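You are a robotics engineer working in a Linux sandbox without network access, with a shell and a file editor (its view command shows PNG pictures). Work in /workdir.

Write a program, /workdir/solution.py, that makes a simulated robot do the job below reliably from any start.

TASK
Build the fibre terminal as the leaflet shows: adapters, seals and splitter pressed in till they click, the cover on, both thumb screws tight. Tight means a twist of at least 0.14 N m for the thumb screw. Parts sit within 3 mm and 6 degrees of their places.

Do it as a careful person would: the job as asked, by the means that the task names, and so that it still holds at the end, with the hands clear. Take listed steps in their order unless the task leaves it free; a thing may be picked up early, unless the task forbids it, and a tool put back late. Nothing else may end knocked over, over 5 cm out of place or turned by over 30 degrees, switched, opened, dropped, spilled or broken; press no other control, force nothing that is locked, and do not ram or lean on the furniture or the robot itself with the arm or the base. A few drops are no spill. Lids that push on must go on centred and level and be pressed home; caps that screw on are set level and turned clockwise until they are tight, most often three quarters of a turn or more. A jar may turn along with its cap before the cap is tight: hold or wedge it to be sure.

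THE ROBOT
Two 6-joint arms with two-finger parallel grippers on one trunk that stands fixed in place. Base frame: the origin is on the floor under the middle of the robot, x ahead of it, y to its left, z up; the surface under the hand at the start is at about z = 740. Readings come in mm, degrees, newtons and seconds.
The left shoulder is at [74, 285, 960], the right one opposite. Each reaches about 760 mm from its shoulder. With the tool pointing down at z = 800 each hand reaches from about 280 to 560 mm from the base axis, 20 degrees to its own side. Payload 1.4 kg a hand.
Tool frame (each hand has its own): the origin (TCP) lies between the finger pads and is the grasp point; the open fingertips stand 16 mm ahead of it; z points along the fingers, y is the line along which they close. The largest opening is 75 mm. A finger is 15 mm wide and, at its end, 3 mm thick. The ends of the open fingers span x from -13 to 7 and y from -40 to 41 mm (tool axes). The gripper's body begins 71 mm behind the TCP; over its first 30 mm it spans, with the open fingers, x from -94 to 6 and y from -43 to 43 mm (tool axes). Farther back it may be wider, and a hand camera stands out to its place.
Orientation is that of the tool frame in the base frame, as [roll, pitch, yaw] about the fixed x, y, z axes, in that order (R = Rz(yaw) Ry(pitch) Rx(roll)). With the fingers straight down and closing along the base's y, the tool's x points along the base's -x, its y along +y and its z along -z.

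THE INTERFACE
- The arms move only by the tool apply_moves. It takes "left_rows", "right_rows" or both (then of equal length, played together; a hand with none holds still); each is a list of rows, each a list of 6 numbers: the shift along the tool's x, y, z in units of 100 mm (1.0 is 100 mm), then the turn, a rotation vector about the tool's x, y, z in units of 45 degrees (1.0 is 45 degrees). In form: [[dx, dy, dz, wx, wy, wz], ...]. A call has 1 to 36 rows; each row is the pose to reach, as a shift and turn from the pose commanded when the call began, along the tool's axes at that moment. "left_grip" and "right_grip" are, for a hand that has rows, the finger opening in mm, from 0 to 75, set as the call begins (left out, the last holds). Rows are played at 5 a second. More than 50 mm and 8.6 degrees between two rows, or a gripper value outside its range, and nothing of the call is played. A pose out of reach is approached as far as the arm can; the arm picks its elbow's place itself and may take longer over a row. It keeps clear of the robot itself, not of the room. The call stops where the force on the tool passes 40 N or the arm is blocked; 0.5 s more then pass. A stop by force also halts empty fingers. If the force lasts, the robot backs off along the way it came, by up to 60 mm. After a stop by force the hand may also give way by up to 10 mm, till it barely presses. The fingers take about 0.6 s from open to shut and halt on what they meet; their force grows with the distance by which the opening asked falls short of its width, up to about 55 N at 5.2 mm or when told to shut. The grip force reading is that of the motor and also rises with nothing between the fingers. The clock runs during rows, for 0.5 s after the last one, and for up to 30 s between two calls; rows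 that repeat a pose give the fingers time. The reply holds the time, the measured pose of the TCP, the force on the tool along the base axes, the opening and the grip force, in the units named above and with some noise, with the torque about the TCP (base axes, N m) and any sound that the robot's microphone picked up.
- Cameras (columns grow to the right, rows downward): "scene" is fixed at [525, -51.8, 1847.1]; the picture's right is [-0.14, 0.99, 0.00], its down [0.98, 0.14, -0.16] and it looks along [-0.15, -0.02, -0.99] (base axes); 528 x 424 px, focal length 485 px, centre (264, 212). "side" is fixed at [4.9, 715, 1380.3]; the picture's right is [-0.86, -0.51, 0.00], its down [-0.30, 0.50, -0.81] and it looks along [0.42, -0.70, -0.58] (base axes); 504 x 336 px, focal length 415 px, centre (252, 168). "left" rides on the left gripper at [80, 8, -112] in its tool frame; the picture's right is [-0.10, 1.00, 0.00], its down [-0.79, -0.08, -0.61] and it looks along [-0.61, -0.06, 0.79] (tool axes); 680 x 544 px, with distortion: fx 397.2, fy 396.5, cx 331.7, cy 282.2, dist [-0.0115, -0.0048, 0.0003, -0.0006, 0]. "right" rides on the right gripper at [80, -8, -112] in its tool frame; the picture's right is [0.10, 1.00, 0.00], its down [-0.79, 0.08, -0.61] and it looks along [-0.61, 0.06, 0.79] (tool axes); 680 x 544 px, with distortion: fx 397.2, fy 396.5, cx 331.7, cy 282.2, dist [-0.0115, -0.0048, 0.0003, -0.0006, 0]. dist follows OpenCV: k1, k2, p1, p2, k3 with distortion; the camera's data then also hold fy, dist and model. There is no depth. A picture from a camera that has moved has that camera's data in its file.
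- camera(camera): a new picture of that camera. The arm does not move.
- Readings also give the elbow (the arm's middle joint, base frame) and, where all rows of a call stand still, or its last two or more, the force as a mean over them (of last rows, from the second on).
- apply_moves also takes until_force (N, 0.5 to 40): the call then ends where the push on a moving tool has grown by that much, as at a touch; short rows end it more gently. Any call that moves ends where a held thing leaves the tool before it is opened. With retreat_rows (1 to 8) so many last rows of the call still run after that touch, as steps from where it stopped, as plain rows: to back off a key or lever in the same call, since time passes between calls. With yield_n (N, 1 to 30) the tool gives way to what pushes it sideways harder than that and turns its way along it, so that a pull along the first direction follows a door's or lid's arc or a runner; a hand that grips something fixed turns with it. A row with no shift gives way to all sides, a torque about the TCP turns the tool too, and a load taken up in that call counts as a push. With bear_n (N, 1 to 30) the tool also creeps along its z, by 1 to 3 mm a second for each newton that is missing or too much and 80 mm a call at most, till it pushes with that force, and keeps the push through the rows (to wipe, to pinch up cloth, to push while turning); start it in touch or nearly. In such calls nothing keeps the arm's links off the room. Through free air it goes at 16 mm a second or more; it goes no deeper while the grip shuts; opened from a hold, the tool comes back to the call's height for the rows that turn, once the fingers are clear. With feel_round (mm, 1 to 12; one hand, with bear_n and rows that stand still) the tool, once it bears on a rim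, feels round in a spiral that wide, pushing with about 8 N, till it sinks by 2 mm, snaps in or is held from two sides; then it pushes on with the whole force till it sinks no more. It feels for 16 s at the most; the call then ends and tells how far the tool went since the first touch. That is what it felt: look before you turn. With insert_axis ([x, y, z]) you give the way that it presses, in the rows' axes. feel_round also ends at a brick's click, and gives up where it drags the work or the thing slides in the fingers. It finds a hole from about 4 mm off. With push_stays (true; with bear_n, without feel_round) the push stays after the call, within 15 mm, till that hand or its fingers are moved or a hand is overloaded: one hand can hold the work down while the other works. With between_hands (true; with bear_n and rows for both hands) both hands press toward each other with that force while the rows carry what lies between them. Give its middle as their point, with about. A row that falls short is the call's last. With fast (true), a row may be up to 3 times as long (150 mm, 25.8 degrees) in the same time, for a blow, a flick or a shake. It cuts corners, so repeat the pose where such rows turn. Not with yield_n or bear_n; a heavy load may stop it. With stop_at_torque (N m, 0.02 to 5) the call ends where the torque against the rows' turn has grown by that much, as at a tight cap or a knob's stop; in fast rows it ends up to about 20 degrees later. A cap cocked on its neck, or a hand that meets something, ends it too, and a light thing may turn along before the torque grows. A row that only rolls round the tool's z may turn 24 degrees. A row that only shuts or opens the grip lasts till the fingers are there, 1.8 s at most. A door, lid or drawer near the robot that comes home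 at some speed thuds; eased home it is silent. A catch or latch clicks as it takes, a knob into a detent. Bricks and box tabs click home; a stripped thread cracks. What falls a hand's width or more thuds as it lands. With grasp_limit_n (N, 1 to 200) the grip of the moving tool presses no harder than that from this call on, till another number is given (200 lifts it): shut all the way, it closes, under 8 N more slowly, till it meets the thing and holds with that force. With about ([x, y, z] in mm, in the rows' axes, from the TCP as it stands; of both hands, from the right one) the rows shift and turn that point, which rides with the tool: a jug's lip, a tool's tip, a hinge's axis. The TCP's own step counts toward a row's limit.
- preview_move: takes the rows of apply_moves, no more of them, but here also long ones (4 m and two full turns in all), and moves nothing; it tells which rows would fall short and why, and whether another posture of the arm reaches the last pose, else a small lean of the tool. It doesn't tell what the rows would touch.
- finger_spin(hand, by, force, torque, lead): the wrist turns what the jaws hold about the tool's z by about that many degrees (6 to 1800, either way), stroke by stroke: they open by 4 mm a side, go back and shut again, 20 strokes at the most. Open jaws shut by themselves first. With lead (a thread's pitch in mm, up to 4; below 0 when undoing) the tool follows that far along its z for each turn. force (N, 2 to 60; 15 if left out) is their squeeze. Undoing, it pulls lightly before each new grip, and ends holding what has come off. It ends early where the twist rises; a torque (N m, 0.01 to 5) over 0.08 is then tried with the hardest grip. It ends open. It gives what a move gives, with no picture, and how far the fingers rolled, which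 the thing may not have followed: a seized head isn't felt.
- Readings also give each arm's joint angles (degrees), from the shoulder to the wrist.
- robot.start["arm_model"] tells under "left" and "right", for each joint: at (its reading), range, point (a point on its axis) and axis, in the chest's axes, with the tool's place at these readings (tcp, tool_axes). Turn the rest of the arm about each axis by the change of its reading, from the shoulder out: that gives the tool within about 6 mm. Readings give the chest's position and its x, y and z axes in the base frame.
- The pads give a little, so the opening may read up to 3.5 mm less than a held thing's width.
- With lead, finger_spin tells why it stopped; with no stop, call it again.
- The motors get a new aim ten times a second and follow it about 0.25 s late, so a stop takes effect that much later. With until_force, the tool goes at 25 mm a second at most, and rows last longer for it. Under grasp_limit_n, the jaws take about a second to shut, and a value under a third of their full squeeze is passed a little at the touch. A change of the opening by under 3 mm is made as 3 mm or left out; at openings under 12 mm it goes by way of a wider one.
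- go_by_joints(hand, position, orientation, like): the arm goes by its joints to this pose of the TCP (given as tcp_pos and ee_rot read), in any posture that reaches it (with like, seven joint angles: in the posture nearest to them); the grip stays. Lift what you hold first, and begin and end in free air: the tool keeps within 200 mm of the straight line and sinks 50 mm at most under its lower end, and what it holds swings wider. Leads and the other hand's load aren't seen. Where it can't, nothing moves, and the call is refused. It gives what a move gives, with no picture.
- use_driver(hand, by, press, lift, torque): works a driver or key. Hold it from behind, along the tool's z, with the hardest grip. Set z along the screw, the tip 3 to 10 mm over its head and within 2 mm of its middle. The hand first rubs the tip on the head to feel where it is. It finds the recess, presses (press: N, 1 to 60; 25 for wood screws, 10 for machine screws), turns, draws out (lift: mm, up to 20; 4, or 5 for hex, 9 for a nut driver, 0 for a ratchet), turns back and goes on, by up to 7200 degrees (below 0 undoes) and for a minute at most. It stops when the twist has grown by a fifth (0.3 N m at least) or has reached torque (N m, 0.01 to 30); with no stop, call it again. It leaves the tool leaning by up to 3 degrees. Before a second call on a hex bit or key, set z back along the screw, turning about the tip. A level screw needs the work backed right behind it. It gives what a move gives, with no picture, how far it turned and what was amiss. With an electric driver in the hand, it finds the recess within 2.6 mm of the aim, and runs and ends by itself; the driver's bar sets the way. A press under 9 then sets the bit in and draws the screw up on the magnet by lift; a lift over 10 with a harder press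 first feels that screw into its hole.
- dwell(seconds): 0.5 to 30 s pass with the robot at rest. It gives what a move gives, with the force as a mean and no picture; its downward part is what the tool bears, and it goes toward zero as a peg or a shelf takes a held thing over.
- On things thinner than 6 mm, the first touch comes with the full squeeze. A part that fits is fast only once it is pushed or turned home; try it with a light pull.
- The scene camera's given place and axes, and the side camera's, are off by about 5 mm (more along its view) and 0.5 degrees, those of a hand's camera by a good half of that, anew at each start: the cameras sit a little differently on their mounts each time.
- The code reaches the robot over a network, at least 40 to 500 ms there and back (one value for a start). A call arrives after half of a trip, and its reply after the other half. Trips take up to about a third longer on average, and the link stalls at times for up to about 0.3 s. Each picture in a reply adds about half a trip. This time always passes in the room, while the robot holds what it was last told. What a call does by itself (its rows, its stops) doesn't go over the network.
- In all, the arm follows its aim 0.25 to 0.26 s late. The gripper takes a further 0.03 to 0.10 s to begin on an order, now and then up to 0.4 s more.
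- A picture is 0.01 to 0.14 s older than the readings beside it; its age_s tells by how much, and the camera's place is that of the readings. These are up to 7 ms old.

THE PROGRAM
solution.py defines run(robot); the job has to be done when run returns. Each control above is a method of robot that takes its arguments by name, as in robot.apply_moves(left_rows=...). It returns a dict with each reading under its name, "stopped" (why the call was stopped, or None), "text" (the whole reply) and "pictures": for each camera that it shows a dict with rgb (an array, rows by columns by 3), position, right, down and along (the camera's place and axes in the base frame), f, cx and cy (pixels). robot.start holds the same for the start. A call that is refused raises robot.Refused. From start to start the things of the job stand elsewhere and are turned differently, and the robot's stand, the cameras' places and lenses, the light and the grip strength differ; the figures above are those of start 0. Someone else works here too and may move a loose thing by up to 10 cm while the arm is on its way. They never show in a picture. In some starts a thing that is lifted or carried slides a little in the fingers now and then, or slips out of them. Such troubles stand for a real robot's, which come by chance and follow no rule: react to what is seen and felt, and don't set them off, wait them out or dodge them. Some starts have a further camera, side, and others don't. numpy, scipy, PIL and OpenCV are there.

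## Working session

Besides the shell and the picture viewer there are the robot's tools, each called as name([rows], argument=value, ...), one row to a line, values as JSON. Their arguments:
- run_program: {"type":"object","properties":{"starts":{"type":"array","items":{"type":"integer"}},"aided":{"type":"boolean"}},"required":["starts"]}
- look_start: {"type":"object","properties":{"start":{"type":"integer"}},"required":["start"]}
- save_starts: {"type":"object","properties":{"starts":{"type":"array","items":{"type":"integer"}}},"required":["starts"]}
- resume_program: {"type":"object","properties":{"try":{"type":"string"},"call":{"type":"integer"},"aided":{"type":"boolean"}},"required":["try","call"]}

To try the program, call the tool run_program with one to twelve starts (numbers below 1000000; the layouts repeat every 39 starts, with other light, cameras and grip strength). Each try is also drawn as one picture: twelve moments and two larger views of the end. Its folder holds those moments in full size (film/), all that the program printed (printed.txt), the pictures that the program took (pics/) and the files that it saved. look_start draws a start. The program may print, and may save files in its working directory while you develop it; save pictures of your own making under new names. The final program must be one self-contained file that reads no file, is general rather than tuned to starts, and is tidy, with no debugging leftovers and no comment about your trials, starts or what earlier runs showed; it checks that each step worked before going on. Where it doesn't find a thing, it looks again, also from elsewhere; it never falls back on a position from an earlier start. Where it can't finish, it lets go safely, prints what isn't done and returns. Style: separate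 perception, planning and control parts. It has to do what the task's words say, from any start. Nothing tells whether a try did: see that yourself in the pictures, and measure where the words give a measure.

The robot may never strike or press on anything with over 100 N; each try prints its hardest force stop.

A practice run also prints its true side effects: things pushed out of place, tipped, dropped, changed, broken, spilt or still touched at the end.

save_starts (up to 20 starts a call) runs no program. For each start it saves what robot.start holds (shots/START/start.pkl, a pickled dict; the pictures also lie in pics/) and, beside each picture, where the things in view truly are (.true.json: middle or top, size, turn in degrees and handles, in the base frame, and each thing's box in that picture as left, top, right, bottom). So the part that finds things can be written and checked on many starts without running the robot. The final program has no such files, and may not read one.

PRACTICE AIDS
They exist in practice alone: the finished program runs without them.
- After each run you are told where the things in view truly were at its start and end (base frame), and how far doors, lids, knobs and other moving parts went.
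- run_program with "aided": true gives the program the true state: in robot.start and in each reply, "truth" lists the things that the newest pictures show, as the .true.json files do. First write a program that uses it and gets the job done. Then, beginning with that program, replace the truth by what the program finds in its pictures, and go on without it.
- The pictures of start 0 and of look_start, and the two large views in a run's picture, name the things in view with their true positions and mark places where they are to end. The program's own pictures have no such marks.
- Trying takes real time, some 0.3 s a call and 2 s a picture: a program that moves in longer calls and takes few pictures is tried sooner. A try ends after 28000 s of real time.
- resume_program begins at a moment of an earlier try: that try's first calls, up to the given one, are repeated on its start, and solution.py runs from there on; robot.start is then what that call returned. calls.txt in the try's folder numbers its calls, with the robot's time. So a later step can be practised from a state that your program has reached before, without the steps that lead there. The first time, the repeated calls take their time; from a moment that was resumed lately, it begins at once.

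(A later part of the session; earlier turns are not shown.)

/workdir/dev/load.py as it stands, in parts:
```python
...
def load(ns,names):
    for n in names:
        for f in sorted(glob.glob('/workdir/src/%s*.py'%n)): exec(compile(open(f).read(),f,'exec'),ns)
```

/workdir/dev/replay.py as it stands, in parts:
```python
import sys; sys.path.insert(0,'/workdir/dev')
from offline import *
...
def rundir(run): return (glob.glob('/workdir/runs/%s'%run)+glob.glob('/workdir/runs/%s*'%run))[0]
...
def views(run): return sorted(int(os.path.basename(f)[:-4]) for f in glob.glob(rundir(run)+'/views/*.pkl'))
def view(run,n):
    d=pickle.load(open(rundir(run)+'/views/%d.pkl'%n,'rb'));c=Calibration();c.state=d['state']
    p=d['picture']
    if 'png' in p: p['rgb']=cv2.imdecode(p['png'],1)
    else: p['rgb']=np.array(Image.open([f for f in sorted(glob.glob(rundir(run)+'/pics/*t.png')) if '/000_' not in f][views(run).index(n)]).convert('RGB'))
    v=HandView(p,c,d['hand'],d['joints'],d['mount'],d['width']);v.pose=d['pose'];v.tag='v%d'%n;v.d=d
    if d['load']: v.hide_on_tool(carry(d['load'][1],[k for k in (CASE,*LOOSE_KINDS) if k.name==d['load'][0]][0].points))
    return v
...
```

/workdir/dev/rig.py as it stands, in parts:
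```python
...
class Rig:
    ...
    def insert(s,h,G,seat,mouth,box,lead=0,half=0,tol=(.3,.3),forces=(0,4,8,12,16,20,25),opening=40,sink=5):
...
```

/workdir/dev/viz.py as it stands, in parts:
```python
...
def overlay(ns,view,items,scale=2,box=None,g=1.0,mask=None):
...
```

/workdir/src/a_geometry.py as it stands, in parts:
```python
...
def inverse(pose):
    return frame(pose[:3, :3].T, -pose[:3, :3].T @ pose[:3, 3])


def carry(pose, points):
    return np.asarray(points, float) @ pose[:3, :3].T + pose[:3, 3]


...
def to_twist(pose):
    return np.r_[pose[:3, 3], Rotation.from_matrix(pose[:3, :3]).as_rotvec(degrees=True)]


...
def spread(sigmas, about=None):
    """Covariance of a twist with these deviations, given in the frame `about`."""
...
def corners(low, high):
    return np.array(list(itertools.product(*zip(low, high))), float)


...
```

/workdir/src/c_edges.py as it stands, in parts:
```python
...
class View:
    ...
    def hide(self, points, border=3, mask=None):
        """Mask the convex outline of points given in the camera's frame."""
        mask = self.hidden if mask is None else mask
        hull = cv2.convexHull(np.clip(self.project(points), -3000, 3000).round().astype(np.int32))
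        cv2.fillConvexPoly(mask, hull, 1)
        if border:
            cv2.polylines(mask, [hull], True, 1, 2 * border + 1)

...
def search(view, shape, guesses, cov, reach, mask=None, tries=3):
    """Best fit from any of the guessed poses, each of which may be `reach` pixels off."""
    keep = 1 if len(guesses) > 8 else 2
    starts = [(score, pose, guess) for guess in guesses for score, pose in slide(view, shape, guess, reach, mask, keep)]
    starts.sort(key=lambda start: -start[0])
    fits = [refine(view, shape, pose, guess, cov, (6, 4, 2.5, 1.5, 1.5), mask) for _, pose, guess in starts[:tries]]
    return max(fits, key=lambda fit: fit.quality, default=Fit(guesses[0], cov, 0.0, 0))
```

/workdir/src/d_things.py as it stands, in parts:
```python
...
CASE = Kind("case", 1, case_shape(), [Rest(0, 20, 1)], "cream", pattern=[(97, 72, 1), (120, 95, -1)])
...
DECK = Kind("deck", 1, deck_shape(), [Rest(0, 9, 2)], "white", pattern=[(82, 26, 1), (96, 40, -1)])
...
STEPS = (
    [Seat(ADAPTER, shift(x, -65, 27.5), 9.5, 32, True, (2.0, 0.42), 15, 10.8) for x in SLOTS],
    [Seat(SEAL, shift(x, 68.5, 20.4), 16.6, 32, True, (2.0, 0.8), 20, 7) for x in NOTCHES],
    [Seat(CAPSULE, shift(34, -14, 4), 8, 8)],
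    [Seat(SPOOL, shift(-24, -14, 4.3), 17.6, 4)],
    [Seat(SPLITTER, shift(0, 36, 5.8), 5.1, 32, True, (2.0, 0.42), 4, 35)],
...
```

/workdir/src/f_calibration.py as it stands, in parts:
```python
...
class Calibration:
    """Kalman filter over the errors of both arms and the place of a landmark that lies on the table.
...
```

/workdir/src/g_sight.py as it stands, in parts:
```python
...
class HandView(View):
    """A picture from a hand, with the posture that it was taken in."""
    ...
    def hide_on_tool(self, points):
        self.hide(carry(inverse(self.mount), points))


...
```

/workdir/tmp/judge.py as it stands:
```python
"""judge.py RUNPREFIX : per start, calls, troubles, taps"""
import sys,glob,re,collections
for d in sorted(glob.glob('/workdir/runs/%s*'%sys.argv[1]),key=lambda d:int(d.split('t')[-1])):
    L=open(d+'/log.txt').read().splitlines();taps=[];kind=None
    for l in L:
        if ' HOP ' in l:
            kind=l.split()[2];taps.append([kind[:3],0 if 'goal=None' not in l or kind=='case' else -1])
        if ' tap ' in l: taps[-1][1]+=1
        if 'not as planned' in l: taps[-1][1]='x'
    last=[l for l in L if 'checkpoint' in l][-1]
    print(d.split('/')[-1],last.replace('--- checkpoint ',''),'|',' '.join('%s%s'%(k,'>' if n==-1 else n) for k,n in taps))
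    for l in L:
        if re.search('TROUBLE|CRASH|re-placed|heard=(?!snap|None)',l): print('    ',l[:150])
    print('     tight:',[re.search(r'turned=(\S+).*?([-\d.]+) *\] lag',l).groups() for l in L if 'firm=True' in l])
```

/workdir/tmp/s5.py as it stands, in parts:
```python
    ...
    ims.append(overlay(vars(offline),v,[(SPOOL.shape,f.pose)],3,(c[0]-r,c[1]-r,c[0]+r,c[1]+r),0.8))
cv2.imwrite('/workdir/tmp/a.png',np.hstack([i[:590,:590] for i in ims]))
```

run_program(starts=[1,5,9,12,18,25], aided=true)

```text
start 1: the program ran to its end; ended at 1124 s after 660 calls; force stops 0; side effects: none; picture: runs/033_start1/film.png
truly, at the start (base frame, mm): terminal case middle [454.0, -74.0, 758.0], turned -88.0 degrees; slack spool middle [399.0, -366.0, 749.0], turned 135.0 degrees; desiccant capsule middle [323.0, -431.0, 749.0], turned -50.0 degrees; splice deck middle [362.0, 172.0, 746.0], turned 43.0 degrees; terminal cover middle [549.0, 207.0, 757.0], turned -102.0 degrees; flanged adapter middle [440.0, -283.0, 745.0], turned 54.0 degrees; flanged adapter middle [504.0, -331.0, 745.0], turned -126.0 degrees; flanged adapter middle [606.0, -321.0, 745.0], turned -39.0 degrees; flanged adapter middle [522.0, -402.0, 745.0], turned 74.0 degrees; cable seal middle [387.0, -203.0, 746.0], turned -16.0 degrees; cable seal middle [344.0, -156.0, 746.0], turned 16.0 degrees; splitter cassette middle [583.0, -228.0, 748.0], turned 61.0 degrees; thumb screw middle [362.0, -271.0, 750.0], turned -122.0 degrees; thumb screw middle [618.0, -134.0, 750.0], turned 90.0 degrees; screw holder middle [330.0, -40.0, 749.0], turned -90.0 degrees
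truly, at the end (base frame, mm): terminal case middle [443.0, -59.0, 758.0], turned -90.0 degrees; slack spool middle [429.0, -35.0, 753.0], turned -179.0 degrees; desiccant capsule middle [429.0, -93.0, 753.0], turned -124.0 degrees; splice deck middle [442.0, -59.0, 769.0], turned -90.0 degrees; terminal cover middle [439.0, 124.0, 757.0], turned -180.0 degrees; flanged adapter middle [377.0, -5.0, 772.0], turned 90.0 degrees; flanged adapter middle [378.0, -41.0, 772.0], turned -90.0 degrees; flanged adapter middle [378.0, -113.0, 772.0], turned 90.0 degrees; flanged adapter middle [378.0, -77.0, 772.0], turned 91.0 degrees; cable seal middle [511.0, 2.0, 768.0], turned -90.0 degrees; cable seal middle [512.0, -118.0, 768.0], turned 90.0 degrees; splitter cassette middle [479.0, -58.0, 752.0], turned 90.0 degrees; thumb screw middle [362.0, -271.0, 750.0], turned -122.0 degrees; thumb screw middle [618.0, -134.0, 750.0], turned 90.0 degrees
Giving up: the case is not where it was.
Not done: fit a cover, fit a screw, fit a screw, tighten a screw, tighten a screw

start 5: the program ran to its end; ended at 549 s after 280 calls; force stops 0; side effects: none; picture: runs/033_start5/film.png
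truly, at the start (base frame, mm): terminal case middle [602.0, 91.0, 758.0], turned -4.0 degrees; slack spool middle [738.0, -209.0, 749.0], turned -132.0 degrees; desiccant capsule middle [436.0, -270.0, 749.0], turned -142.0 degrees; splice deck middle [459.0, 331.0, 746.0], turned -83.0 degrees; terminal cover middle [633.0, 295.0, 757.0], turned -36.0 degrees; flanged adapter middle [416.0, 165.0, 745.0], turned 17.0 degrees; flanged adapter middle [491.0, -233.0, 745.0], turned -141.0 degrees; flanged adapter middle [492.0, -303.0, 745.0], turned 25.0 degrees; flanged adapter middle [496.0, -353.0, 745.0], turned -155.0 degrees; cable seal middle [491.0, -178.0, 746.0], turned -123.0 degrees; cable seal middle [383.0, 98.0, 746.0], turned 8.0 degrees; splitter cassette middle [428.0, -70.0, 748.0], turned -67.0 degrees; thumb screw middle [496.0, -38.0, 750.0], turned 81.0 degrees; thumb screw middle [509.0, -112.0, 750.0], turned 140.0 degrees; screw holder middle [430.0, 60.0, 749.0], turned -90.0 degrees
truly, at the end (base frame, mm): terminal case middle [462.0, -106.0, 770.0], turned -75.0 degrees; slack spool middle [738.0, -209.0, 749.0], turned -132.0 degrees; desiccant capsule middle [446.0, -177.0, 749.0], turned -143.0 degrees; splice deck middle [459.0, 331.0, 746.0], turned -83.0 degrees; terminal cover middle [633.0, 295.0, 757.0], turned -36.0 degrees; flanged adapter middle [416.0, 165.0, 745.0], turned 17.0 degrees; flanged adapter middle [491.0, -233.0, 745.0], turned -141.0 degrees; flanged adapter middle [492.0, -303.0, 745.0], turned 25.0 degrees; flanged adapter middle [496.0, -353.0, 745.0], turned -155.0 degrees; cable seal middle [436.0, -326.0, 748.0], turned 150.0 degrees; cable seal middle [383.0, 98.0, 746.0], turned 8.0 degrees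; splitter cassette middle [537.0, -246.0, 748.0], turned 90.0 degrees; thumb screw middle [540.0, -327.0, 750.0], turned -165.0 degrees; thumb screw middle [374.0, 31.0, 750.0], turned -165.0 degrees; blue test plug middle [487.0, 782.0, 745.0], turned -180.0 degrees
Giving up: the case is not where it was.
Not done: fit a adapter, fit a adapter, fit a adapter, fit a adapter, fit a seal, fit a seal, fit a capsule, fit a spool, fit a splitter, fit a deck, fit a cover, fit a screw, fit a screw, tighten a screw, tighten a screw

start 9: the program ran to its end; ended at 1879 s after 1030 calls; force stops 0; side effects: none; picture: runs/033_start9/film.png
truly, at the start (base frame, mm): terminal case middle [511.0, -66.0, 758.0], turned 177.0 degrees; slack spool middle [438.0, -375.0, 749.0], turned 160.0 degrees; desiccant capsule middle [312.0, -438.0, 749.0], turned -172.0 degrees; splice deck middle [353.0, 178.0, 746.0], turned 73.0 degrees; terminal cover middle [517.0, 185.0, 757.0], turned -111.0 degrees; flanged adapter middle [380.0, -347.0, 745.0], turned 179.0 degrees; flanged adapter middle [323.0, -390.0, 745.0], turned -55.0 degrees; flanged adapter middle [415.0, -179.0, 745.0], turned 90.0 degrees; flanged adapter middle [709.0, -308.0, 745.0], turned 123.0 degrees; cable seal middle [368.0, -138.0, 746.0], turned -93.0 degrees; cable seal middle [513.0, -215.0, 746.0], turned 33.0 degrees; splitter cassette middle [391.0, -269.0, 748.0], turned 136.0 degrees; thumb screw middle [312.0, -165.0, 750.0], turned 17.0 degrees; thumb screw middle [354.0, 24.0, 754.0], turned -79.0 degrees; screw holder middle [361.0, -18.0, 749.0], turned -90.0 degrees
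truly, at the end (base frame, mm): terminal case middle [392.0, -305.0, 758.0], turned 150.0 degrees; slack spool middle [420.0, -304.0, 753.0], turned 86.0 degrees; splice deck middle [392.0, -304.0, 769.0], turned -30.0 degrees; terminal cover middle [391.0, -305.0, 787.0], turned 150.0 degrees; flanged adapter middle [409.0, -239.0, 772.0], turned 150.0 degrees; flanged adapter middle [471.0, -275.0, 772.0], turned -30.0 degrees; flanged adapter middle [440.0, -257.0, 772.0], turned -30.0 degrees; flanged adapter middle [377.0, -221.0, 772.0], turned 150.0 degrees; cable seal middle [410.0, -394.0, 768.0], turned -30.0 degrees; cable seal middle [306.0, -334.0, 768.0], turned -30.0 degrees; splitter cassette middle [374.0, -336.0, 752.0], turned 150.0 degrees; thumb screw middle [451.0, -339.0, 783.0], turned 116.0 degrees; thumb screw middle [333.0, -271.0, 783.0], turned 143.0 degrees
The terminal is built.

start 12: the program ran to its end; ended at 1658 s after 1016 calls; force stops 0; side effects: none; picture: runs/033_start12/film.png
truly, at the start (base frame, mm): terminal case middle [425.0, 37.0, 758.0], turned -95.0 degrees; slack spool middle [566.0, -94.0, 749.0], turned 178.0 degrees; desiccant capsule middle [453.0, -148.0, 749.0], turned -147.0 degrees; splice deck middle [301.0, 242.0, 746.0], turned -90.0 degrees; terminal cover middle [476.0, 303.0, 757.0], turned 0.0 degrees; flanged adapter middle [492.0, -355.0, 745.0], turned 98.0 degrees; flanged adapter middle [252.0, -175.0, 745.0], turned -89.0 degrees; flanged adapter middle [300.0, -251.0, 745.0], turned 66.0 degrees; flanged adapter middle [355.0, -128.0, 745.0], turned -98.0 degrees; cable seal middle [340.0, -341.0, 746.0], turned -86.0 degrees; cable seal middle [371.0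, -197.0, 746.0], turned -87.0 degrees; splitter cassette middle [423.0, -367.0, 748.0], turned 165.0 degrees; thumb screw middle [279.0, 102.0, 750.0], turned -55.0 degrees; thumb screw middle [240.0, 222.0, 750.0], turned -20.0 degrees; screw holder middle [280.0, 10.0, 749.0], turned -90.0 degrees
truly, at the end (base frame, mm): terminal case middle [421.0, 34.0, 758.0], turned -97.0 degrees; slack spool middle [410.0, 60.0, 753.0], turned -174.0 degrees; desiccant capsule middle [403.0, 2.0, 753.0], turned -17.0 degrees; splice deck middle [422.0, 35.0, 769.0], turned -97.0 degrees; terminal cover middle [421.0, 35.0, 787.0], turned -97.0 degrees; flanged adapter middle [350.0, -12.0, 772.0], turned 83.0 degrees; flanged adapter middle [363.0, 96.0, 772.0], turned 83.0 degrees; flanged adapter middle [359.0, 60.0, 772.0], turned 83.0 degrees; flanged adapter middle [354.0, 24.0, 772.0], turned -97.0 degrees; cable seal middle [482.0, -33.0, 768.0], turned 84.0 degrees; cable seal middle [496.0, 86.0, 768.0], turned -97.0 degrees; splitter cassette middle [457.0, 30.0, 752.0], turned -97.0 degrees; thumb screw middle [429.0, 102.0, 783.0], turned -39.0 degrees; thumb screw middle [413.0, -33.0, 783.0], turned 176.0 degrees
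The terminal is built.

start 18: the program ran to its end; ended at 1075 s after 750 calls; force stops 2, the hardest at 40 N; side effects: none; picture: runs/033_start18/film.png
truly, at the start (base frame, mm): terminal case middle [429.0, -33.0, 758.0], turned -91.0 degrees; slack spool middle [393.0, -191.0, 749.0], turned -84.0 degrees; desiccant capsule middle [333.0, -343.0, 749.0], turned 85.0 degrees; splice deck middle [289.0, 241.0, 746.0], turned -87.0 degrees; terminal cover middle [443.0, 231.0, 757.0], turned -85.0 degrees; flanged adapter middle [457.0, -438.0, 745.0], turned -145.0 degrees; flanged adapter middle [495.0, -295.0, 745.0], turned 130.0 degrees; flanged adapter middle [321.0, -441.0, 745.0], turned -115.0 degrees; flanged adapter middle [247.0, -291.0, 745.0], turned 109.0 degrees; cable seal middle [547.0, -62.0, 746.0], turned -118.0 degrees; cable seal middle [252.0, -232.0, 746.0], turned 143.0 degrees; splitter cassette middle [497.0, -207.0, 748.0], turned 61.0 degrees; thumb screw middle [319.0, -164.0, 754.0], turned 164.0 degrees; thumb screw middle [255.0, 48.0, 750.0], turned 141.0 degrees; screw holder middle [309.0, -145.0, 749.0], turned -110.0 degrees; leaflet middle [735.0, -63.0, 873.0], turned -79.0 degrees
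truly, at the end (base frame, mm): terminal case middle [430.0, -33.0, 758.0], turned -90.0 degrees; slack spool middle [416.0, -9.0, 753.0], turned -38.0 degrees; desiccant capsule middle [416.0, -67.0, 753.0], turned 28.0 degrees; splice deck middle [430.0, -34.0, 769.0], turned -90.0 degrees; terminal cover middle [432.0, 150.0, 757.0], turned 0.0 degrees; flanged adapter middle [365.0, -51.0, 772.0], turned -90.0 degrees; flanged adapter middle [365.0, -15.0, 772.0], turned -90.0 degrees; flanged adapter middle [365.0, 21.0, 772.0], turned -90.0 degrees; flanged adapter middle [364.0, -87.0, 772.0], turned -90.0 degrees; cable seal middle [498.0, 26.0, 768.0], turned 90.0 degrees; cable seal middle [498.0, -94.0, 768.0], turned -90.0 degrees; splitter cassette middle [466.0, -33.0, 752.0], turned 90.0 degrees; thumb screw middle [319.0, -164.0, 754.0], turned 164.0 degrees; thumb screw middle [255.0, 48.0, 750.0], turned 141.0 degrees; blue test plug middle [337.0, 682.0, 745.0], turned -180.0 degrees; red test plug middle [265.0, 682.0, 745.0], turned -180.0 degrees
Giving up: the case is not where it was.
Not done: fit a cover, fit a screw, fit a screw, tighten a screw, tighten a screw

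start 25: the program ran to its end; ended at 1396 s after 911 calls; force stops 0; side effects: none; picture: runs/033_start25/film.png
truly, at the start (base frame, mm): terminal case middle [620.0, -26.0, 758.0], turned -90.0 degrees; slack spool middle [635.0, -458.0, 749.0], turned 155.0 degrees; desiccant capsule middle [586.0, -257.0, 749.0], turned -114.0 degrees; splice deck middle [477.0, 161.0, 746.0], turned 82.0 degrees; terminal cover middle [716.0, 241.0, 757.0], turned 80.0 degrees; flanged adapter middle [611.0, -335.0, 745.0], turned 165.0 degrees; flanged adapter middle [474.0, -122.0, 745.0], turned 76.0 degrees; flanged adapter middle [650.0, -219.0, 745.0], turned 34.0 degrees; flanged adapter middle [401.0, -128.0, 745.0], turned 64.0 degrees; cable seal middle [485.0, -293.0, 746.0], turned 54.0 degrees; cable seal middle [412.0, -181.0, 746.0], turned 89.0 degrees; splitter cassette middle [501.0, -344.0, 748.0], turned 178.0 degrees; thumb screw middle [522.0, 309.0, 750.0], turned -129.0 degrees; thumb screw middle [424.0, -377.0, 750.0], turned 75.0 degrees; screw holder middle [430.0, -40.0, 749.0], turned -90.0 degrees
truly, at the end (base frame, mm): terminal case middle [483.0, -326.0, 758.0], turned -90.0 degrees; slack spool middle [469.0, -303.0, 753.0], turned 80.0 degrees; desiccant capsule middle [469.0, -361.0, 753.0], turned 156.0 degrees; splice deck middle [482.0, -326.0, 769.0], turned -89.0 degrees; terminal cover middle [580.0, -151.0, 757.0], turned -29.0 degrees; flanged adapter middle [418.0, -345.0, 772.0], turned 90.0 degrees; flanged adapter middle [417.0, -309.0, 772.0], turned -90.0 degrees; flanged adapter middle [418.0, -381.0, 772.0], turned -90.0 degrees; flanged adapter middle [417.0, -273.0, 772.0], turned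 -90.0 degrees; cable seal middle [552.0, -386.0, 768.0], turned -90.0 degrees; cable seal middle [551.0, -266.0, 768.0], turned 91.0 degrees; splitter cassette middle [519.0, -326.0, 752.0], turned 91.0 degrees; thumb screw middle [522.0, 309.0, 750.0], turned -129.0 degrees; thumb screw middle [486.0, -71.0, 750.0], turned -135.0 degrees
Giving up: the case is not where it was.
Not done: fit a cover, fit a screw, fit a screw, tighten a screw, tighten a screw
```

```bash
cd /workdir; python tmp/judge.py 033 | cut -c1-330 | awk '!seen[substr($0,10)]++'
```

```text
033_start1 652 t=1105.5 real=936.48 cpu=74.01 mb=430 | sea> cas0 ada1 ada1 ada1 ada2 sea1 sea> sea6 cap2 spo1 spl1 dec2 cov0 cov0 cov0 cov0 cov0 cov0 cov0 cov0
     481 case re-placed
     495 TROUBLE the case is not where it was
     499 TROUBLE in recovery the place for the cover is taken
     545 TROUBLE the left arm stopped short: stopped in row 5 (left hand): the held thing left the tool; the commanded pose is now the measured one
     655 TROUBLE in recovery the left arm stopped short: stopped in row 21 (left hand): the held thing left the tool; the commanded pose is now the measure
     tight: []
033_start5 275 t=539.4 real=485.37 cpu=135.92 mb=411 | spl> scr> sea> scr> cas0 cas0 cas0 cas0
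     140 TROUBLE the left arm stopped short: out of reach
033_start9 1025 t=1869.1 real=2007.68 cpu=98.15 mb=439 | ada> spo> spl> cas0 ada1 ada2 ada1 ada> ada1 sea> sea6 sea> sea> sea1 cap1 spo1 spl1 dec1 cov> cov1 scr> scr2 scr> scr1
     tight: [('2190.0', '0.32'), ('2235.0', '0.29')]
033_start12 1011 t=1647.9 real=1783.97 cpu=85.08 mb=409 | ada1 ada1 ada2 adax ada> ada1 sea> sea2 sea> sea> sea1 cap1 spo2 spl2 dec1 cov11 scr> scr1 scr> scr1
     tight: [('2190.0', '0.3'), ('2235.0', '0.35')]
033_start18 739 t=1056.1 real=920.19 cpu=73.99 mb=419 | ada1 ada1 ada1 ada1 sea> sea3 sea> sea1 cap1 spo1 spl1 dec1 dec4 cov0 cov0 cov0 cov0 cov0 cov0 cov0 cov0
     469 TROUBLE the left arm stopped short: stopped in row 2 (left hand): the force on the tool passed its limit at 40 N (the readings are from after the 
     470 TROUBLE in recovery the left arm stopped short: stopped in row 3 (left hand): the force on the tool passed its limit at 40 N (the readings are fro
033_start25 900 t=1375.7 real=1136.19 cpu=97.46 mb=477 | spl> scr> sea> cas0 ada1 ada2 ada2 ada> ada1 seax sea> sea> sea7 seax sea> sea1 cap1 spo> spo1 spl4 dec> dec1 cov> cov0 cov0 cov0 cov0 cov0 cov0 cov0 cov0
```

```bash
cd /workdir; f(){ awk -v a=$2 -v b=$3 '$1+0>=a && $1+0<=b' runs/$1/log.txt | grep -v -E "^[0-9]+ (--- |saw|examined)" | sed -E 's/ +/ /g; s/\[ /[/g; s/ \]/]/g' | cut -c1-${W:-160}; }; declare -f f > tmp/f.sh; f 033_start1 470 550; echo; f 033_start18 452 500
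```

```text
470 tap nudge=[0. 0.] miss=[0.09 -0.01] before=[2.31 2.27 9.6] after=[1.31 0.93 -0.23]
473 held deck v473 q=0.91 off=[0.35 0.23 5.45 -0.26 -0.29 0.06] seen=[-0.18 0.19 5.67 -0.31 -0.26 0.11]
473 case v473 quality=0.95 n=85 doubt=0.85 off=[-0.77 -0.49 -0.94 -0.04 0.05 0.01]
475 tap nudge=[0. 1.21] miss=[0.36 0.22] before=[1.59 2.71 5.18] after=[-0.79 0.2 -7.25]
477 press force=4 off=[-0.37 -0.2 0.37] read=[2.4 -2.2 3.6] heard=None
478 pressed offset=[0.51 0.91 0.9] clicked=False entered=True
481 case v481 quality=0.75 n=285 doubt=4.31 off=[2.04 2.3 2.73 0.21 -0.46 -0.02]
481 case re-placed
481 in seat deck q=0.9 n=219 off=[0.06 -0.32 1.09 0.15 -0.14 -0.13] top=1.36
481 HOP cover left cost=1.81 at=[544.59 208.36 752.16] rolls=[0 0] tilt=24.0 askew=False goal=0 to=[441.88 -60.72]
491 gripped cover width=13.5 due=14 off=[-0.2 1.41 -0.45 0.24 0.02 0.09]
493 held cover v493 q=0.83 off=[1.37 0.03 -0.97 -0.09 -0.28 0.27] seen=[1.44 -0.01 -1.01 -0.14 -0.28 0.3]
495 held cover v495 q=0.81 off=[1.37 0.03 -0.97 -0.09 -0.28 0.27] seen=[1.19 0.29 -0.85 -0.06 -0.27 0.13]
495 TROUBLE the case is not where it was
499 held cover v499 q=0.72 off=[1.37 0.03 -0.97 -0.09 -0.28 0.27] seen=[1.3 -0.01 -1.3 -0.08 -0.04 0.03]
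499 case v499 quality=0.91 n=55 doubt=6.23 off=[-14.95 -23.38 9.81 3.99 2.67 3.61]
499 case re-placed
499 TROUBLE in recovery the place for the cover is taken
503 held cover v503 q=0.84 off=[1.37 0.03 -0.97 -0.09 -0.28 0.27] seen=[1.36 0.1 -0.97 -0.12 -0.24 0.2]
508 case v508 quality=0.75 n=120 doubt=42.82 off=[9.57 13.11 4.88 -0.96 -0.3 -4.43]
508 HOP cover left cost=1.31 at=[437.89 140.83 750.47] rolls=[0 0] tilt=12.0 askew=False goal=0 to=[434.92 -56.41]
510 case v510 quality=0.94 n=110 doubt=1.63 off=[2.87 3.87 -1.15 -1.16 -0.38 -0.65]
515 case v515 quality=0.89 n=78 doubt=1.15 off=[-7.05 -11.94 9.16 -1.59 -0.76 -1.6]
518 gripped cover width=13.5 due=14 off=[-0.38 0.15 0.48 -0.46 -0.15 -0.04]
520 held cover v520 q=0.79 off=[0.02 0.45 -0.13 -0.55 0.35 0.09] seen=[1.21 0.41 -0.48 -0.64 0.25 0.11]
520 case v520 quality=0.94 n=99 doubt=1.14 off=[-3.9 -6.19 6.01 -0.53 -0.06 -0.36]
522 held cover v522 q=0.66 off=[0.82 0.32 2.16 -0.2 0.29 0.05] seen=[2.01 0.28 1.81 -0.29 0.19 0.08]
524 held cover v524 q=0.8 off=[-0.18 0.4 2.51 -0.09 0.52 0.02] seen=[1.01 0.36 2.15 -0.19 0.41 0.04]
524 TROUBLE the case is not where it was
528 held cover v528 q=0.79 off=[-0.18 0.4 2.51 -0.09 0.52 0.02] seen=[0.91 0.22 2.17 -0.16 0.41 0.08]
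528 case v528 quality=0.95 n=129 doubt=7.5 off=[1.64 1.04 -0.38 -0.32 0.12 -0.3]
533 case v533 quality=0.95 n=163 doubt=0.67 off=[-1.53 0.15 0.7 -0.48 -0.18 -0.04]
533 HOP cover left cost=1.78 at=[447.55 119.65 751.82] rolls=[0 0] tilt=24.0 askew=False goal=0 to=[440.22 -59.8]
535 case v535 quality=0.91 n=131 doubt=1.23 off=[-4.82 -8.68 5.9 -0.68 -0.35 -0.38]
540 case v540 quality=0.86 n=96 doubt=0.92 off=[-7.12 -14.04 7.3 -0.68 -0.45 -0.77]
542 gripped cover width=13.5 due=14 off=[0.53 -0.34 -0.23 0.07 -0.14 -0.21]
544 held cover v544 q=0.79 off=[0.46 0.13 -0.47 -0.2 -0.05 -0.19] seen=[0.46 0.13 -0.47 -0.2 -0.04 -0.19]
545 REPLY heard=None stopped=stopped in row 5 (left hand): the held thing left the tool; the commanded pose is now the measured one
545 TROUBLE the left arm stopped short: stopped in row 5 (left hand): the held thing left the tool; the commanded pose is now the measured one
550 case v550 quality=0.98 n=114 doubt=4.55 off=[-1.93 -3.39 3.79 -1.51 -1.6 -1.04]
550 HOP cover left cost=1.7 at=[425.39 121.96 751.54] rolls=[0 0] tilt=12.0 askew=False goal=0 to=[439.06 -57.49]

455 held deck v455 q=0.81 off=[1.3 0.31 4.46 0.69 2.4 0.11] seen=[1.29 0.31 4.46 0.68 2.4 0.11]
468 tap nudge=[0. 0.] miss=[-0.37 0.12] before=[0.58 0.99 3.6] after=[3.12 3.83 1.21]
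469 REPLY heard=None stopped=stopped in row 2 (left hand): the force on the tool passed its limit at 40 N (the readings are from after the stop); the commanded 
469 TROUBLE the left arm stopped short: stopped in row 2 (left hand): the force on the tool passed its limit at 40 N (the readings are from after the stop); the
470 REPLY heard=None stopped=stopped in row 3 (left hand): the force on the tool passed its limit at 40 N (the readings are from after the stop); the commanded 
470 TROUBLE in recovery the left arm stopped short: stopped in row 3 (left hand): the force on the tool passed its limit at 40 N (the readings are from after th
474 held deck v474 q=0.85 off=[1.3 0.31 4.46 0.69 2.4 0.11] seen=[1.17 0.08 5.71 0.17 1.4 -0.07]
479 HOP deck left cost=1.68 at=[301.38 20.03 749.26] rolls=[0 0] tilt=12.0 askew=False goal=0 to=[432.9 -43.79]
489 gripped deck width=51.5 due=52 off=[-0.68 1.68 -0.31 0.39 0.05 -0.08]
491 held deck v491 q=0.88 off=[-1.6 0.13 -0.31 -0.21 -0.53 -0.19] seen=[-1.59 0.16 -0.35 -0.43 -0.52 -0.15]
493 held deck v493 q=0.87 off=[-1.6 0.13 -0.31 -0.21 -0.53 -0.19] seen=[-1.62 0.16 -0.27 -0.42 -0.52 -0.16]
493 case v493 quality=0.9 n=103 doubt=6.18 off=[-5.2 -6.52 -0.41 0.13 0.09 -0.33]
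497 held deck v497 q=0.9 off=[-1.6 0.13 -0.31 -0.21 -0.53 -0.19] seen=[-1.63 0.12 -0.33 -0.29 -0.54 -0.16]
497 case v497 quality=0.94 n=86 doubt=1.11 off=[-0.58 0.22 0.38 0.58 0.08 -0.04]
```

```bash
cd /workdir; . tmp/f.sh; f 033_start5 120 200 | head -40; echo; f 033_start25 700 760 | head -30
```

```text
122 HOP case left cost=0.68 at=[602.37 89.56 760.] rolls=[0 0] tilt=0.0 askew=False goal=0 to=[460. -100.]
126 case v126 quality=0.79 n=516 doubt=1.54 off=[-0.89 0.52 0.21 -0. -0.05 0.05]
131 case v131 quality=0.73 n=451 doubt=0.8 off=[0.44 -0.7 0.68 -0.08 -0.06 -0.05]
134 gripped case width=2.8 due=3 off=[-0.15 0.04 0.6 0.22 -0.02 0.12]
136 held case v136 q=0.7 off=[0.38 -0.06 0.31 -0.11 0.27 0.12] seen=[0.41 -0.06 0.26 -0.09 0.29 0.13]
140 TROUBLE the left arm stopped short: out of reach
143 HOP case left cost=0.69 at=[602.09 89.67 760.] rolls=[0 0] tilt=0.0 askew=False goal=0 to=[460. -100.]
145 TROUBLE the case is not where it was
184 case v184 quality=0.87 n=208 doubt=6.17 off=[-125.16 -209.91 11.14 -4.5 -5.77 -71.13]
184 case re-placed

704 gripped cover width=43.5 due=44 off=[0.43 -0.31 0.1 0.14 -0.2 -0.14]
706 held cover v706 q=0.78 off=[0.38 -0.06 0.06 -0.09 0.23 -0.09] seen=[-0.5 -0.06 1.3 -0.15 0.27 -0.14]
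708 held cover v708 q=0.65 off=[0.38 -0.06 0.06 -0.09 0.23 -0.09] seen=[0.26 -0.07 0.3 -0.07 0.21 -0.09]
713 HOP cover right cost=2.52 at=[457.87 122.27 748.44] rolls=[0 0] tilt=24.0 askew=False goal=0 to=[480.87 -323.56]
727 gripped cover width=13.5 due=14 off=[0.77 1.74 3.17 0.55 -0.36 0.01]
729 held cover v729 q=0.8 off=[2.86 -0.06 1.86 -0.24 0.27 0.05] seen=[2.84 -0.08 1.87 -0.27 0.27 0.06]
731 held cover v731 q=0.8 off=[2.86 -0.06 1.86 -0.24 0.27 0.05] seen=[2.96 0.31 1.85 -0.22 0.22 -0.05]
731 TROUBLE the case is not where it was
735 held cover v735 q=0.82 off=[2.86 -0.06 1.86 -0.24 0.27 0.05] seen=[2.8 0.17 1.82 -0.27 0.25 -0.03]
735 case v735 quality=0.95 n=66 doubt=6.13 off=[1.52 0.29 0.98 -0.34 -0.4 -0.3]
740 case v740 quality=0.92 n=82 doubt=0.88 off=[0.95 -0.32 0.51 -0.81 -0.92 -0.56]
740 HOP cover right cost=1.78 at=[578.82 -150.1 752.44] rolls=[0 0] tilt=24.0 askew=False goal=0 to=[481.73 -324.12]
742 case v742 quality=0.92 n=88 doubt=0.79 off=[-1.87 -1.86 3.32 -0.66 -0.9 -0.7]
752 gripped cover width=13.5 due=14 off=[0.23 1.03 -0.2 0.26 0.04 0.01]
754 held cover v754 q=0.81 off=[0.6 -0.08 -0.36 0.1 -0.14 -0.16] seen=[0.7 -0.07 -0.42 0.11 -0.15 -0.17]
754 case v754 quality=0.96 n=68 doubt=1.03 off=[0.07 -0.52 0.93 -0.09 -0.3 -0.26]
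756 held cover v756 q=0.79 off=[0.6 -0.08 -0.36 0.1 -0.14 -0.16] seen=[0.85 0.1 -0.39 0.18 -0.16 -0.22]
756 TROUBLE the case is not where it was
760 held cover v760 q=0.8 off=[0.6 -0.08 -0.36 0.1 -0.14 -0.16] seen=[0.69 -0.06 -0.42 0.13 -0.14 -0.13]
760 case v760 quality=0.95 n=64 doubt=6.13 off=[1.26 -1.26 1. -0.54 -0.39 -0.29]
```

```bash
cd /workdir; cat > tmp/s8.py <<'E'
import sys; sys.path.insert(0,'/workdir/dev')
from replay import *
# s8.py run n n n ... : views with the believed case drawn in
run=sys.argv[1];ims=[]
for n in map(int,sys.argv[2:]):
    v=view(run,n);im=overlay(vars(offline),v,[(CASE.shape,inverse(v.pose)@v.d['case'])],1,None,0.9)[:480];cv2.putText(im,str(n),(3,16),0,0.6,(0,0,255));ims.append(cv2.resize(im,None,fx=0.75,fy=0.75,interpolation=cv2.INTER_AREA))
while len(ims)%3: ims.append(ims[0]*0)
cv2.imwrite('/workdir/tmp/a.png',np.vstack([np.hstack(ims[k:k+3]) for k in range(0,len(ims),3)]))
E
python tmp/s8.py 033_start1 481 495 499 510 515 540
```

```text
(no output)
```

View /workdir/tmp/a.png

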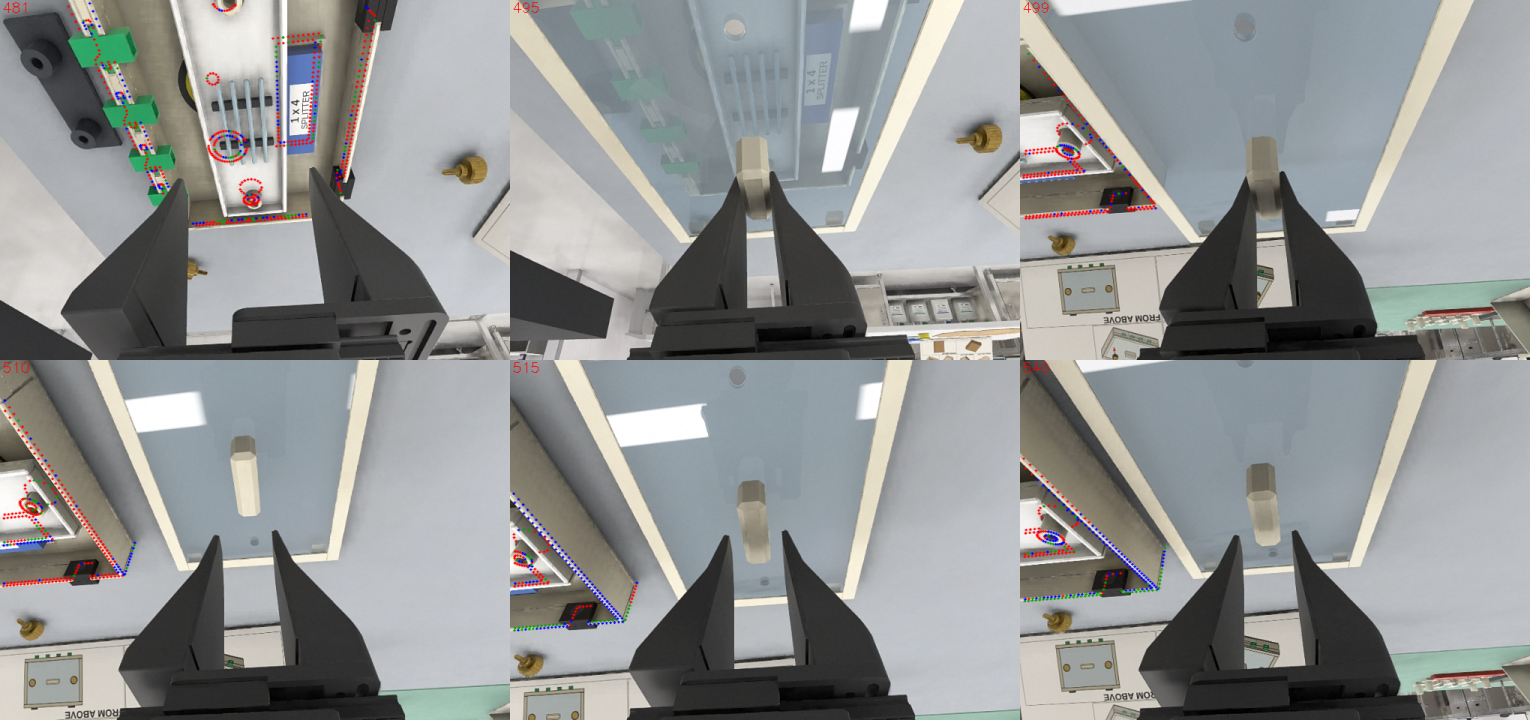

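```bash
cd /workdir; cat > tmp/s9.py <<'E'
import sys; sys.path.insert(0,'/workdir/dev')
from replay import *
SHADE=[corners((-95,-70,0),(-85,70,12.1)),corners((85,-70,0),(95,70,12.1)),corners((-95,-70,0),(95,-60,12.1)),corners((-95,60,0),(95,70,12.1)),corners((-22,-7,12),(22,7,35))]
ims=[]
for run in ('031_start0','033_start1','033_start9','033_start12','033_start18','033_start25'):
    k=0
    for n in views(run):
        d=pickle.load(open(rundir(run)+'/views/%d.pkl'%n,'rb'))
        if not d['load'] or d['load'][0]!='cover': continue
        P=d['pose']@inverse(d['mount'])@d['load'][1];rel=inverse(d['case'])@P
        if np.hypot(*rel[:2,3])>20: continue
        k+=1
        if k>3: break
        p=d['picture'];p['rgb']=cv2.imdecode(p['png'],1);v=HandView(p,Calibration(),d['hand'],d['joints'],d['mount'],d['width']);v.pose=d['pose']
        for h in SHADE: v.hide_on_tool(carry(d['load'][1],h))
        mask=v.hidden.copy()
        for st in STEPS[:6]:
            for s in st: v.hide(carry(inverse(v.pose)@d['case']@s.place,s.kind.points),2,mask)
        g=inverse(v.pose)@d['case'];cov=spread((4,4,2,.5,.5,2))
        f=search(v,CASE.shape,[g],cov,15,mask)
        dk=STEPS[5][0].place;f2=search(v,DECK.shape,[g@dk],cov,15)
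        print(run,n,'h %.0f'%rel[2,3],'case q %.2f n %d'%(f.quality,f.count),to_twist(inverse(g)@f.pose),'deck q %.2f n %d'%(f2.quality,f2.count),to_twist(inverse(g@dk)@f2.pose))
        if k==1: ims.append(cv2.resize(overlay(vars(offline),v,[(CASE.shape,f.pose)],1,None,1,mask)[:420],None,fx=.75,fy=.75,interpolation=cv2.INTER_AREA))
cv2.imwrite('/workdir/tmp/a.png',np.vstack([np.hstack(ims[k:k+3]) for k in range(0,6,3)]))
E
python tmp/s9.py
```

```text
031_start0 533 h 38 case q 0.00 n 0 [0. 0. 0. 0. 0. 0.] deck q 0.77 n 137 [-0.85 -0.54  0.86 -0.02  0.11  0.22]
033_start1 495 h 70 case q 0.84 n 121 [-1.87  0.38  1.08 -0.22  0.14  0.06] deck q 0.90 n 131 [ 0.32 -0.65 -0.31  0.03 -0.01 -0.01]
033_start1 524 h 70 case q 0.62 n 148 [ 2.37  4.39  3.6  -0.35  0.25 -0.17] deck q 0.86 n 131 [-0.51  2.88  0.38  0.03  0.21 -0.28]
033_start1 562 h 66 case q 0.66 n 113 [ 3.47 -1.1  -0.91 -0.38  0.15 -0.07] deck q 0.82 n 141 [ 0.91 -1.23 -1.11  0.09  0.14 -0.25]
033_start9 641 h 44 case q 0.20 n 23 [-0.9  -5.97 -0.46  0.03  0.04 -2.15] deck q 0.73 n 177 [ 0.83 -0.01  0.81  0.06 -0.08  0.06]
033_start12 543 h 42 case q 0.28 n 39 [ 9.15  0.03  1.99 -0.   -0.08 -0.04] deck q 0.75 n 137 [ 0.25  0.21 -0.15  0.02  0.32  0.29]
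033_start12 550 h 43 case q 0.22 n 34 [10.49 -0.26  2.7  -0.   -0.11 -0.01] deck q 0.74 n 136 [-0.54  0.25 -0.06  0.02  0.03  0.26]
033_start12 558 h 41 case q 0.68 n 21 [-0.43 -0.48  0.02 -0.   -0.    0.37] deck q 0.61 n 159 [-0.11  0.24 -0.06  0.02  0.19  0.34]
033_start18 565 h 67 case q 0.53 n 113 [ 1.59 -0.36  2.07  0.07  0.22 -0.31] deck q 0.87 n 124 [-0.04 -0.55 -0.11  0.07  0.1  -0.25]
033_start18 588 h 75 case q 0.61 n 160 [ 3.11 -2.09 -0.39  0.01 -0.26 -0.07] deck q 0.84 n 126 [-0.14 -1.58 -0.85  0.08  0.43 -0.39]
033_start18 613 h 76 case q 0.62 n 159 [ 2.7  -2.24  0.49  0.1  -0.25 -0.1 ] deck q 0.89 n 124 [ 0.05 -1.61  0.19  0.07 -0.11 -0.17]
033_start25 731 h 72 case q 0.86 n 156 [ 0.74  0.76  0.1   0.17 -0.23  0.01] deck q 0.71 n 141 [ 0.96  0.75  0.69 -0.09  0.31 -0.06]
033_start25 756 h 72 case q 0.83 n 157 [ 0.93 -0.29  0.01  0.02 -0.3   0.1 ] deck q 0.75 n 140 [ 1.68 -0.73 -0.21  0.01  0.16  0.4 ]
033_start25 781 h 74 case q 0.90 n 164 [ 1.27 -0.28 -0.15  0.07  0.12  0.26] deck q 0.74 n 140 [ 1.02 -0.77 -0.17 -0.1   0.11  0.44]
```

View /workdir/tmp/a.png

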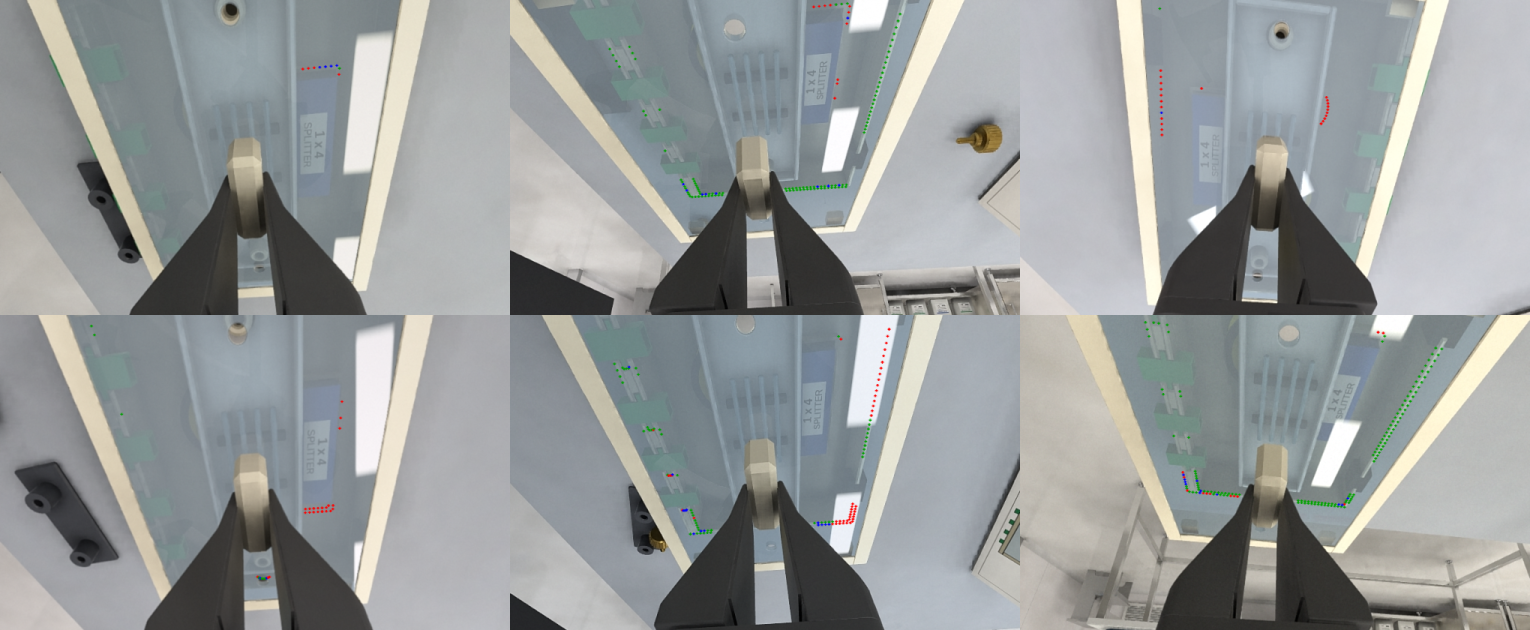

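```bash
cd /workdir; . tmp/f.sh; W=130; f 033_start12 520 650 | grep -E "tap|pressed|in seat|HOP"; python tmp/s3.py 033_start12 540 560 | cut -c1-100; echo; f 033_start1 290 400 | grep -E "tap|pressed|seal" | awk '/held/{if(k++)next}1' | tail -14;  f 033_start25 300 520 | grep -E "tap|pressed|HOP seal|in seat seal" | tail -18
```

```text
521 pressed offset=[-0.31 0.13 0.57] clicked=False entered=True
524 in seat deck q=0.86 n=237 off=[0.01 0.33 -0.4 0.21 0.26 -0.01] top=0.06
524 HOP cover left cost=0.0 at=[471.98 303.71 751.94] rolls=[0 0] tilt=0.0 askew=False goal=0 to=[423.29 39.]
547 tap nudge=[0. 0.] miss=[0.37 0.13] before=[1.33 1.53 4.12] after=[0.67 0.76 1.12]
555 tap nudge=[0. 1.21] miss=[0.19 -0.2] before=[1.05 2.28 3.73] after=[0.67 1.42 -0.17]
571 tap nudge=[0. -1.21] miss=[0.42 0.2] before=[1.68 0.81 5.41] after=[1.5 0.09 1.35]
581 tap nudge=[1.1 0.61] miss=[0.17 -0.13] before=[2.46 2.21 5.15] after=[2.12 1.65 0.44]
586 tap nudge=[-1.1 -0.61] miss=[-0.31 0.14] before=[-0.51 0.86 3.88] after=[0.04 0.01 -0.44]
593 tap nudge=[1.1 -0.61] miss=[0.08 -0.1] before=[1.75 0.13 2.43] after=[0.9 -1.09 0.1]
601 tap nudge=[-1.1 0.61] miss=[-0.26 0.09] before=[0.14 2.91 6.61] after=[-0.6 2.15 -0.11]
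611 tap nudge=[0. 2.42] miss=[0.26 0.04] before=[1.55 4.35 5.65] after=[1.03 4.03 0.48]
617 tap nudge=[0. -2.42] miss=[-0.16 -0.34] before=[0.97 -1.11 4.84] after=[1.48 -0.23 0.25]
623 tap nudge=[2.2 0.] miss=[-0.01 -0.07] before=[3.33 1.57 4.9] after=[2.65 0.75 0.69]
629 tap nudge=[-2.2 0.] miss=[-0.34 -0.27] before=[-1.89 0.69 2.77] after=[-4.63 -2.25 -5.07]
633 pressed offset=[-5.25 -1.5 0.47] clicked=False entered=True
636 in seat cover q=0.87 n=225 off=[-0.23 -1.69 0.67 -0.05 0.02 0.02] top=0.78
636 HOP screw left cost=3.36 at=[268.45 96.93 750.4] rolls=[90 90] tilt=-12.0 askew=False goal=None to=[360. 260.]
543 cover mine [-0.7  -0.41 59.45] true-mine [ 4.78 -0.16 -1.45] tilt 0 0.4 foot [780.0, 816.0] sigh
550 cover mine [ 0.2   0.26 60.09] true-mine [ 5.77  0.37 -2.09] tilt 0 0.0 foot [781.0, 816.0] sigh
558 cover mine [-1.98 -2.9  58.64] true-mine [ 6.28  0.34 -1.64] tilt 0 0.5 foot [779.0, 815.0] sigh

293 gripped seal width=12.1 due=13.3 off=[-0.4 0.49 -1.71 -0.04 0.09 0.21]
295 held seal v295 q=0.93 off=[-1.72 -0.09 -1.27 0.35 -3.03 -0.03] seen=[-2.49 -0.2 -0.29 0.84 -4.74 0.06]
303 tap nudge=[2.2 0.] miss=[-0.01 0.16] before=[2.62 1.23 3.41] after=[2.31 1.22 0.59]
309 tap nudge=[2.2 0.88] miss=[-0.44 -0.15] before=[2.47 2.26 5.09] after=[2.38 -1.16 -1.93]
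314 tap nudge=[2.2 -0.88] miss=[0.22 0.12] before=[3.06 0.62 4.57] after=[2.07 -1.18 -1.65]
329 tap nudge=[4.2 0.44] miss=[0.29 -0.1] before=[4.9 1.22 2.87] after=[4.15 0.3 -0.6]
334 tap nudge=[0.2 -0.44] miss=[0.01 0.16] before=[1. 1.42 5.67] after=[-0.1 -0.38 -0.99]
339 tap nudge=[4.2 -0.44] miss=[0.49 -0.1] before=[5.76 1.74 7.71] after=[4.52 -1.06 -4.52]
347 pressed offset=[2.25 -1.59 -0.42] clicked=True entered=True
350 in seat seal q=0.93 n=103 off=[0.43 -0.11 0.18 -0.46 1.09 -0.73] top=0.44
374 tap nudge=[0. 0.] miss=[0.12 -0.24] before=[-0.13 1.35 3.16] after=[0.64 -2.16 -3.2]
381 tap nudge=[0. 1.21] miss=[0.32 -0.29] before=[-0.01 3.11 4.38] after=[0.72 -1.1 -4.66]
385 pressed offset=[1.72 -0.74 0.21] clicked=False entered=True
360 tap nudge=[2.2 0.] miss=[0.09 -0.1] before=[2.34 -2.44 6.42] after=[1.54 -0.3 -0.46]
369 tap nudge=[2.2 0.88] miss=[-0.03 -0.25] before=[2.23 -2.03 7.34] after=[2.13 0.94 -0.38]
375 tap nudge=[2.2 -0.88] miss=[0.21 0.09] before=[2.47 -3.39 7.18] after=[2.34 0.65 -1.88]
388 tap nudge=[4.2 0.44] miss=[-0.06 -0.16] before=[4.2 -1.99 6.24] after=[4.1 1.03 -0.21]
397 tap nudge=[0.2 -0.44] miss=[-0. -0.26] before=[0.21 -1.48 2.07] after=[0.19 -0.74 -0.26]
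408 tap nudge=[4.2 -0.44] miss=[0.46 -0.04] before=[4.72 -3.08 7.18] after=[4.78 1.96 -3.47]
416 pressed offset=[2.35 -1.46 16.53] clicked=False entered=False
424 tap nudge=[0.2 0.44] miss=[-0.16 -0.2] before=[0.08 -2.9 8.77] after=[0.03 -0.13 -2.53]
434 pressed offset=[0.12 -0.32 0.12] clicked=True entered=True
437 in seat seal q=0.86 n=122 off=[-0.19 -0.08 0.05 -0.33 -1.33 -0.06] top=0.35
439 HOP seal right cost=4.75 at=[611.97 -151.92 746.05] rolls=[90 0] tilt=35.0 askew=False goal=None to=[420. -130.]
441 HOP seal right cost=5.24 at=[614.6 -150.71 748.4] rolls=[90 0] tilt=45.0 askew=False goal=None to=[470. -120.]
459 HOP seal right cost=0.14 at=[469.05 -115. 749.06] rolls=[0 0] tilt=0.0 askew=False goal=0 to=[548.83 -381.65]
483 tap nudge=[2.2 0.] miss=[0.16 0.01] before=[2.5 0.98 2.67] after=[1.9 -0.25 -4.76]
491 pressed offset=[1.39 2.02 -0.23] clicked=True entered=True
494 in seat seal q=0.94 n=120 off=[0.21 0.29 -0.22 1.43 1.95 -0.45] top=0.31
516 tap nudge=[0. 0.] miss=[-0.17 0.25] before=[0.36 3.34 6.27] after=[0.85 -1.37 -6.09]
520 pressed offset=[0.59 0.28 1.65] clicked=False entered=True
```

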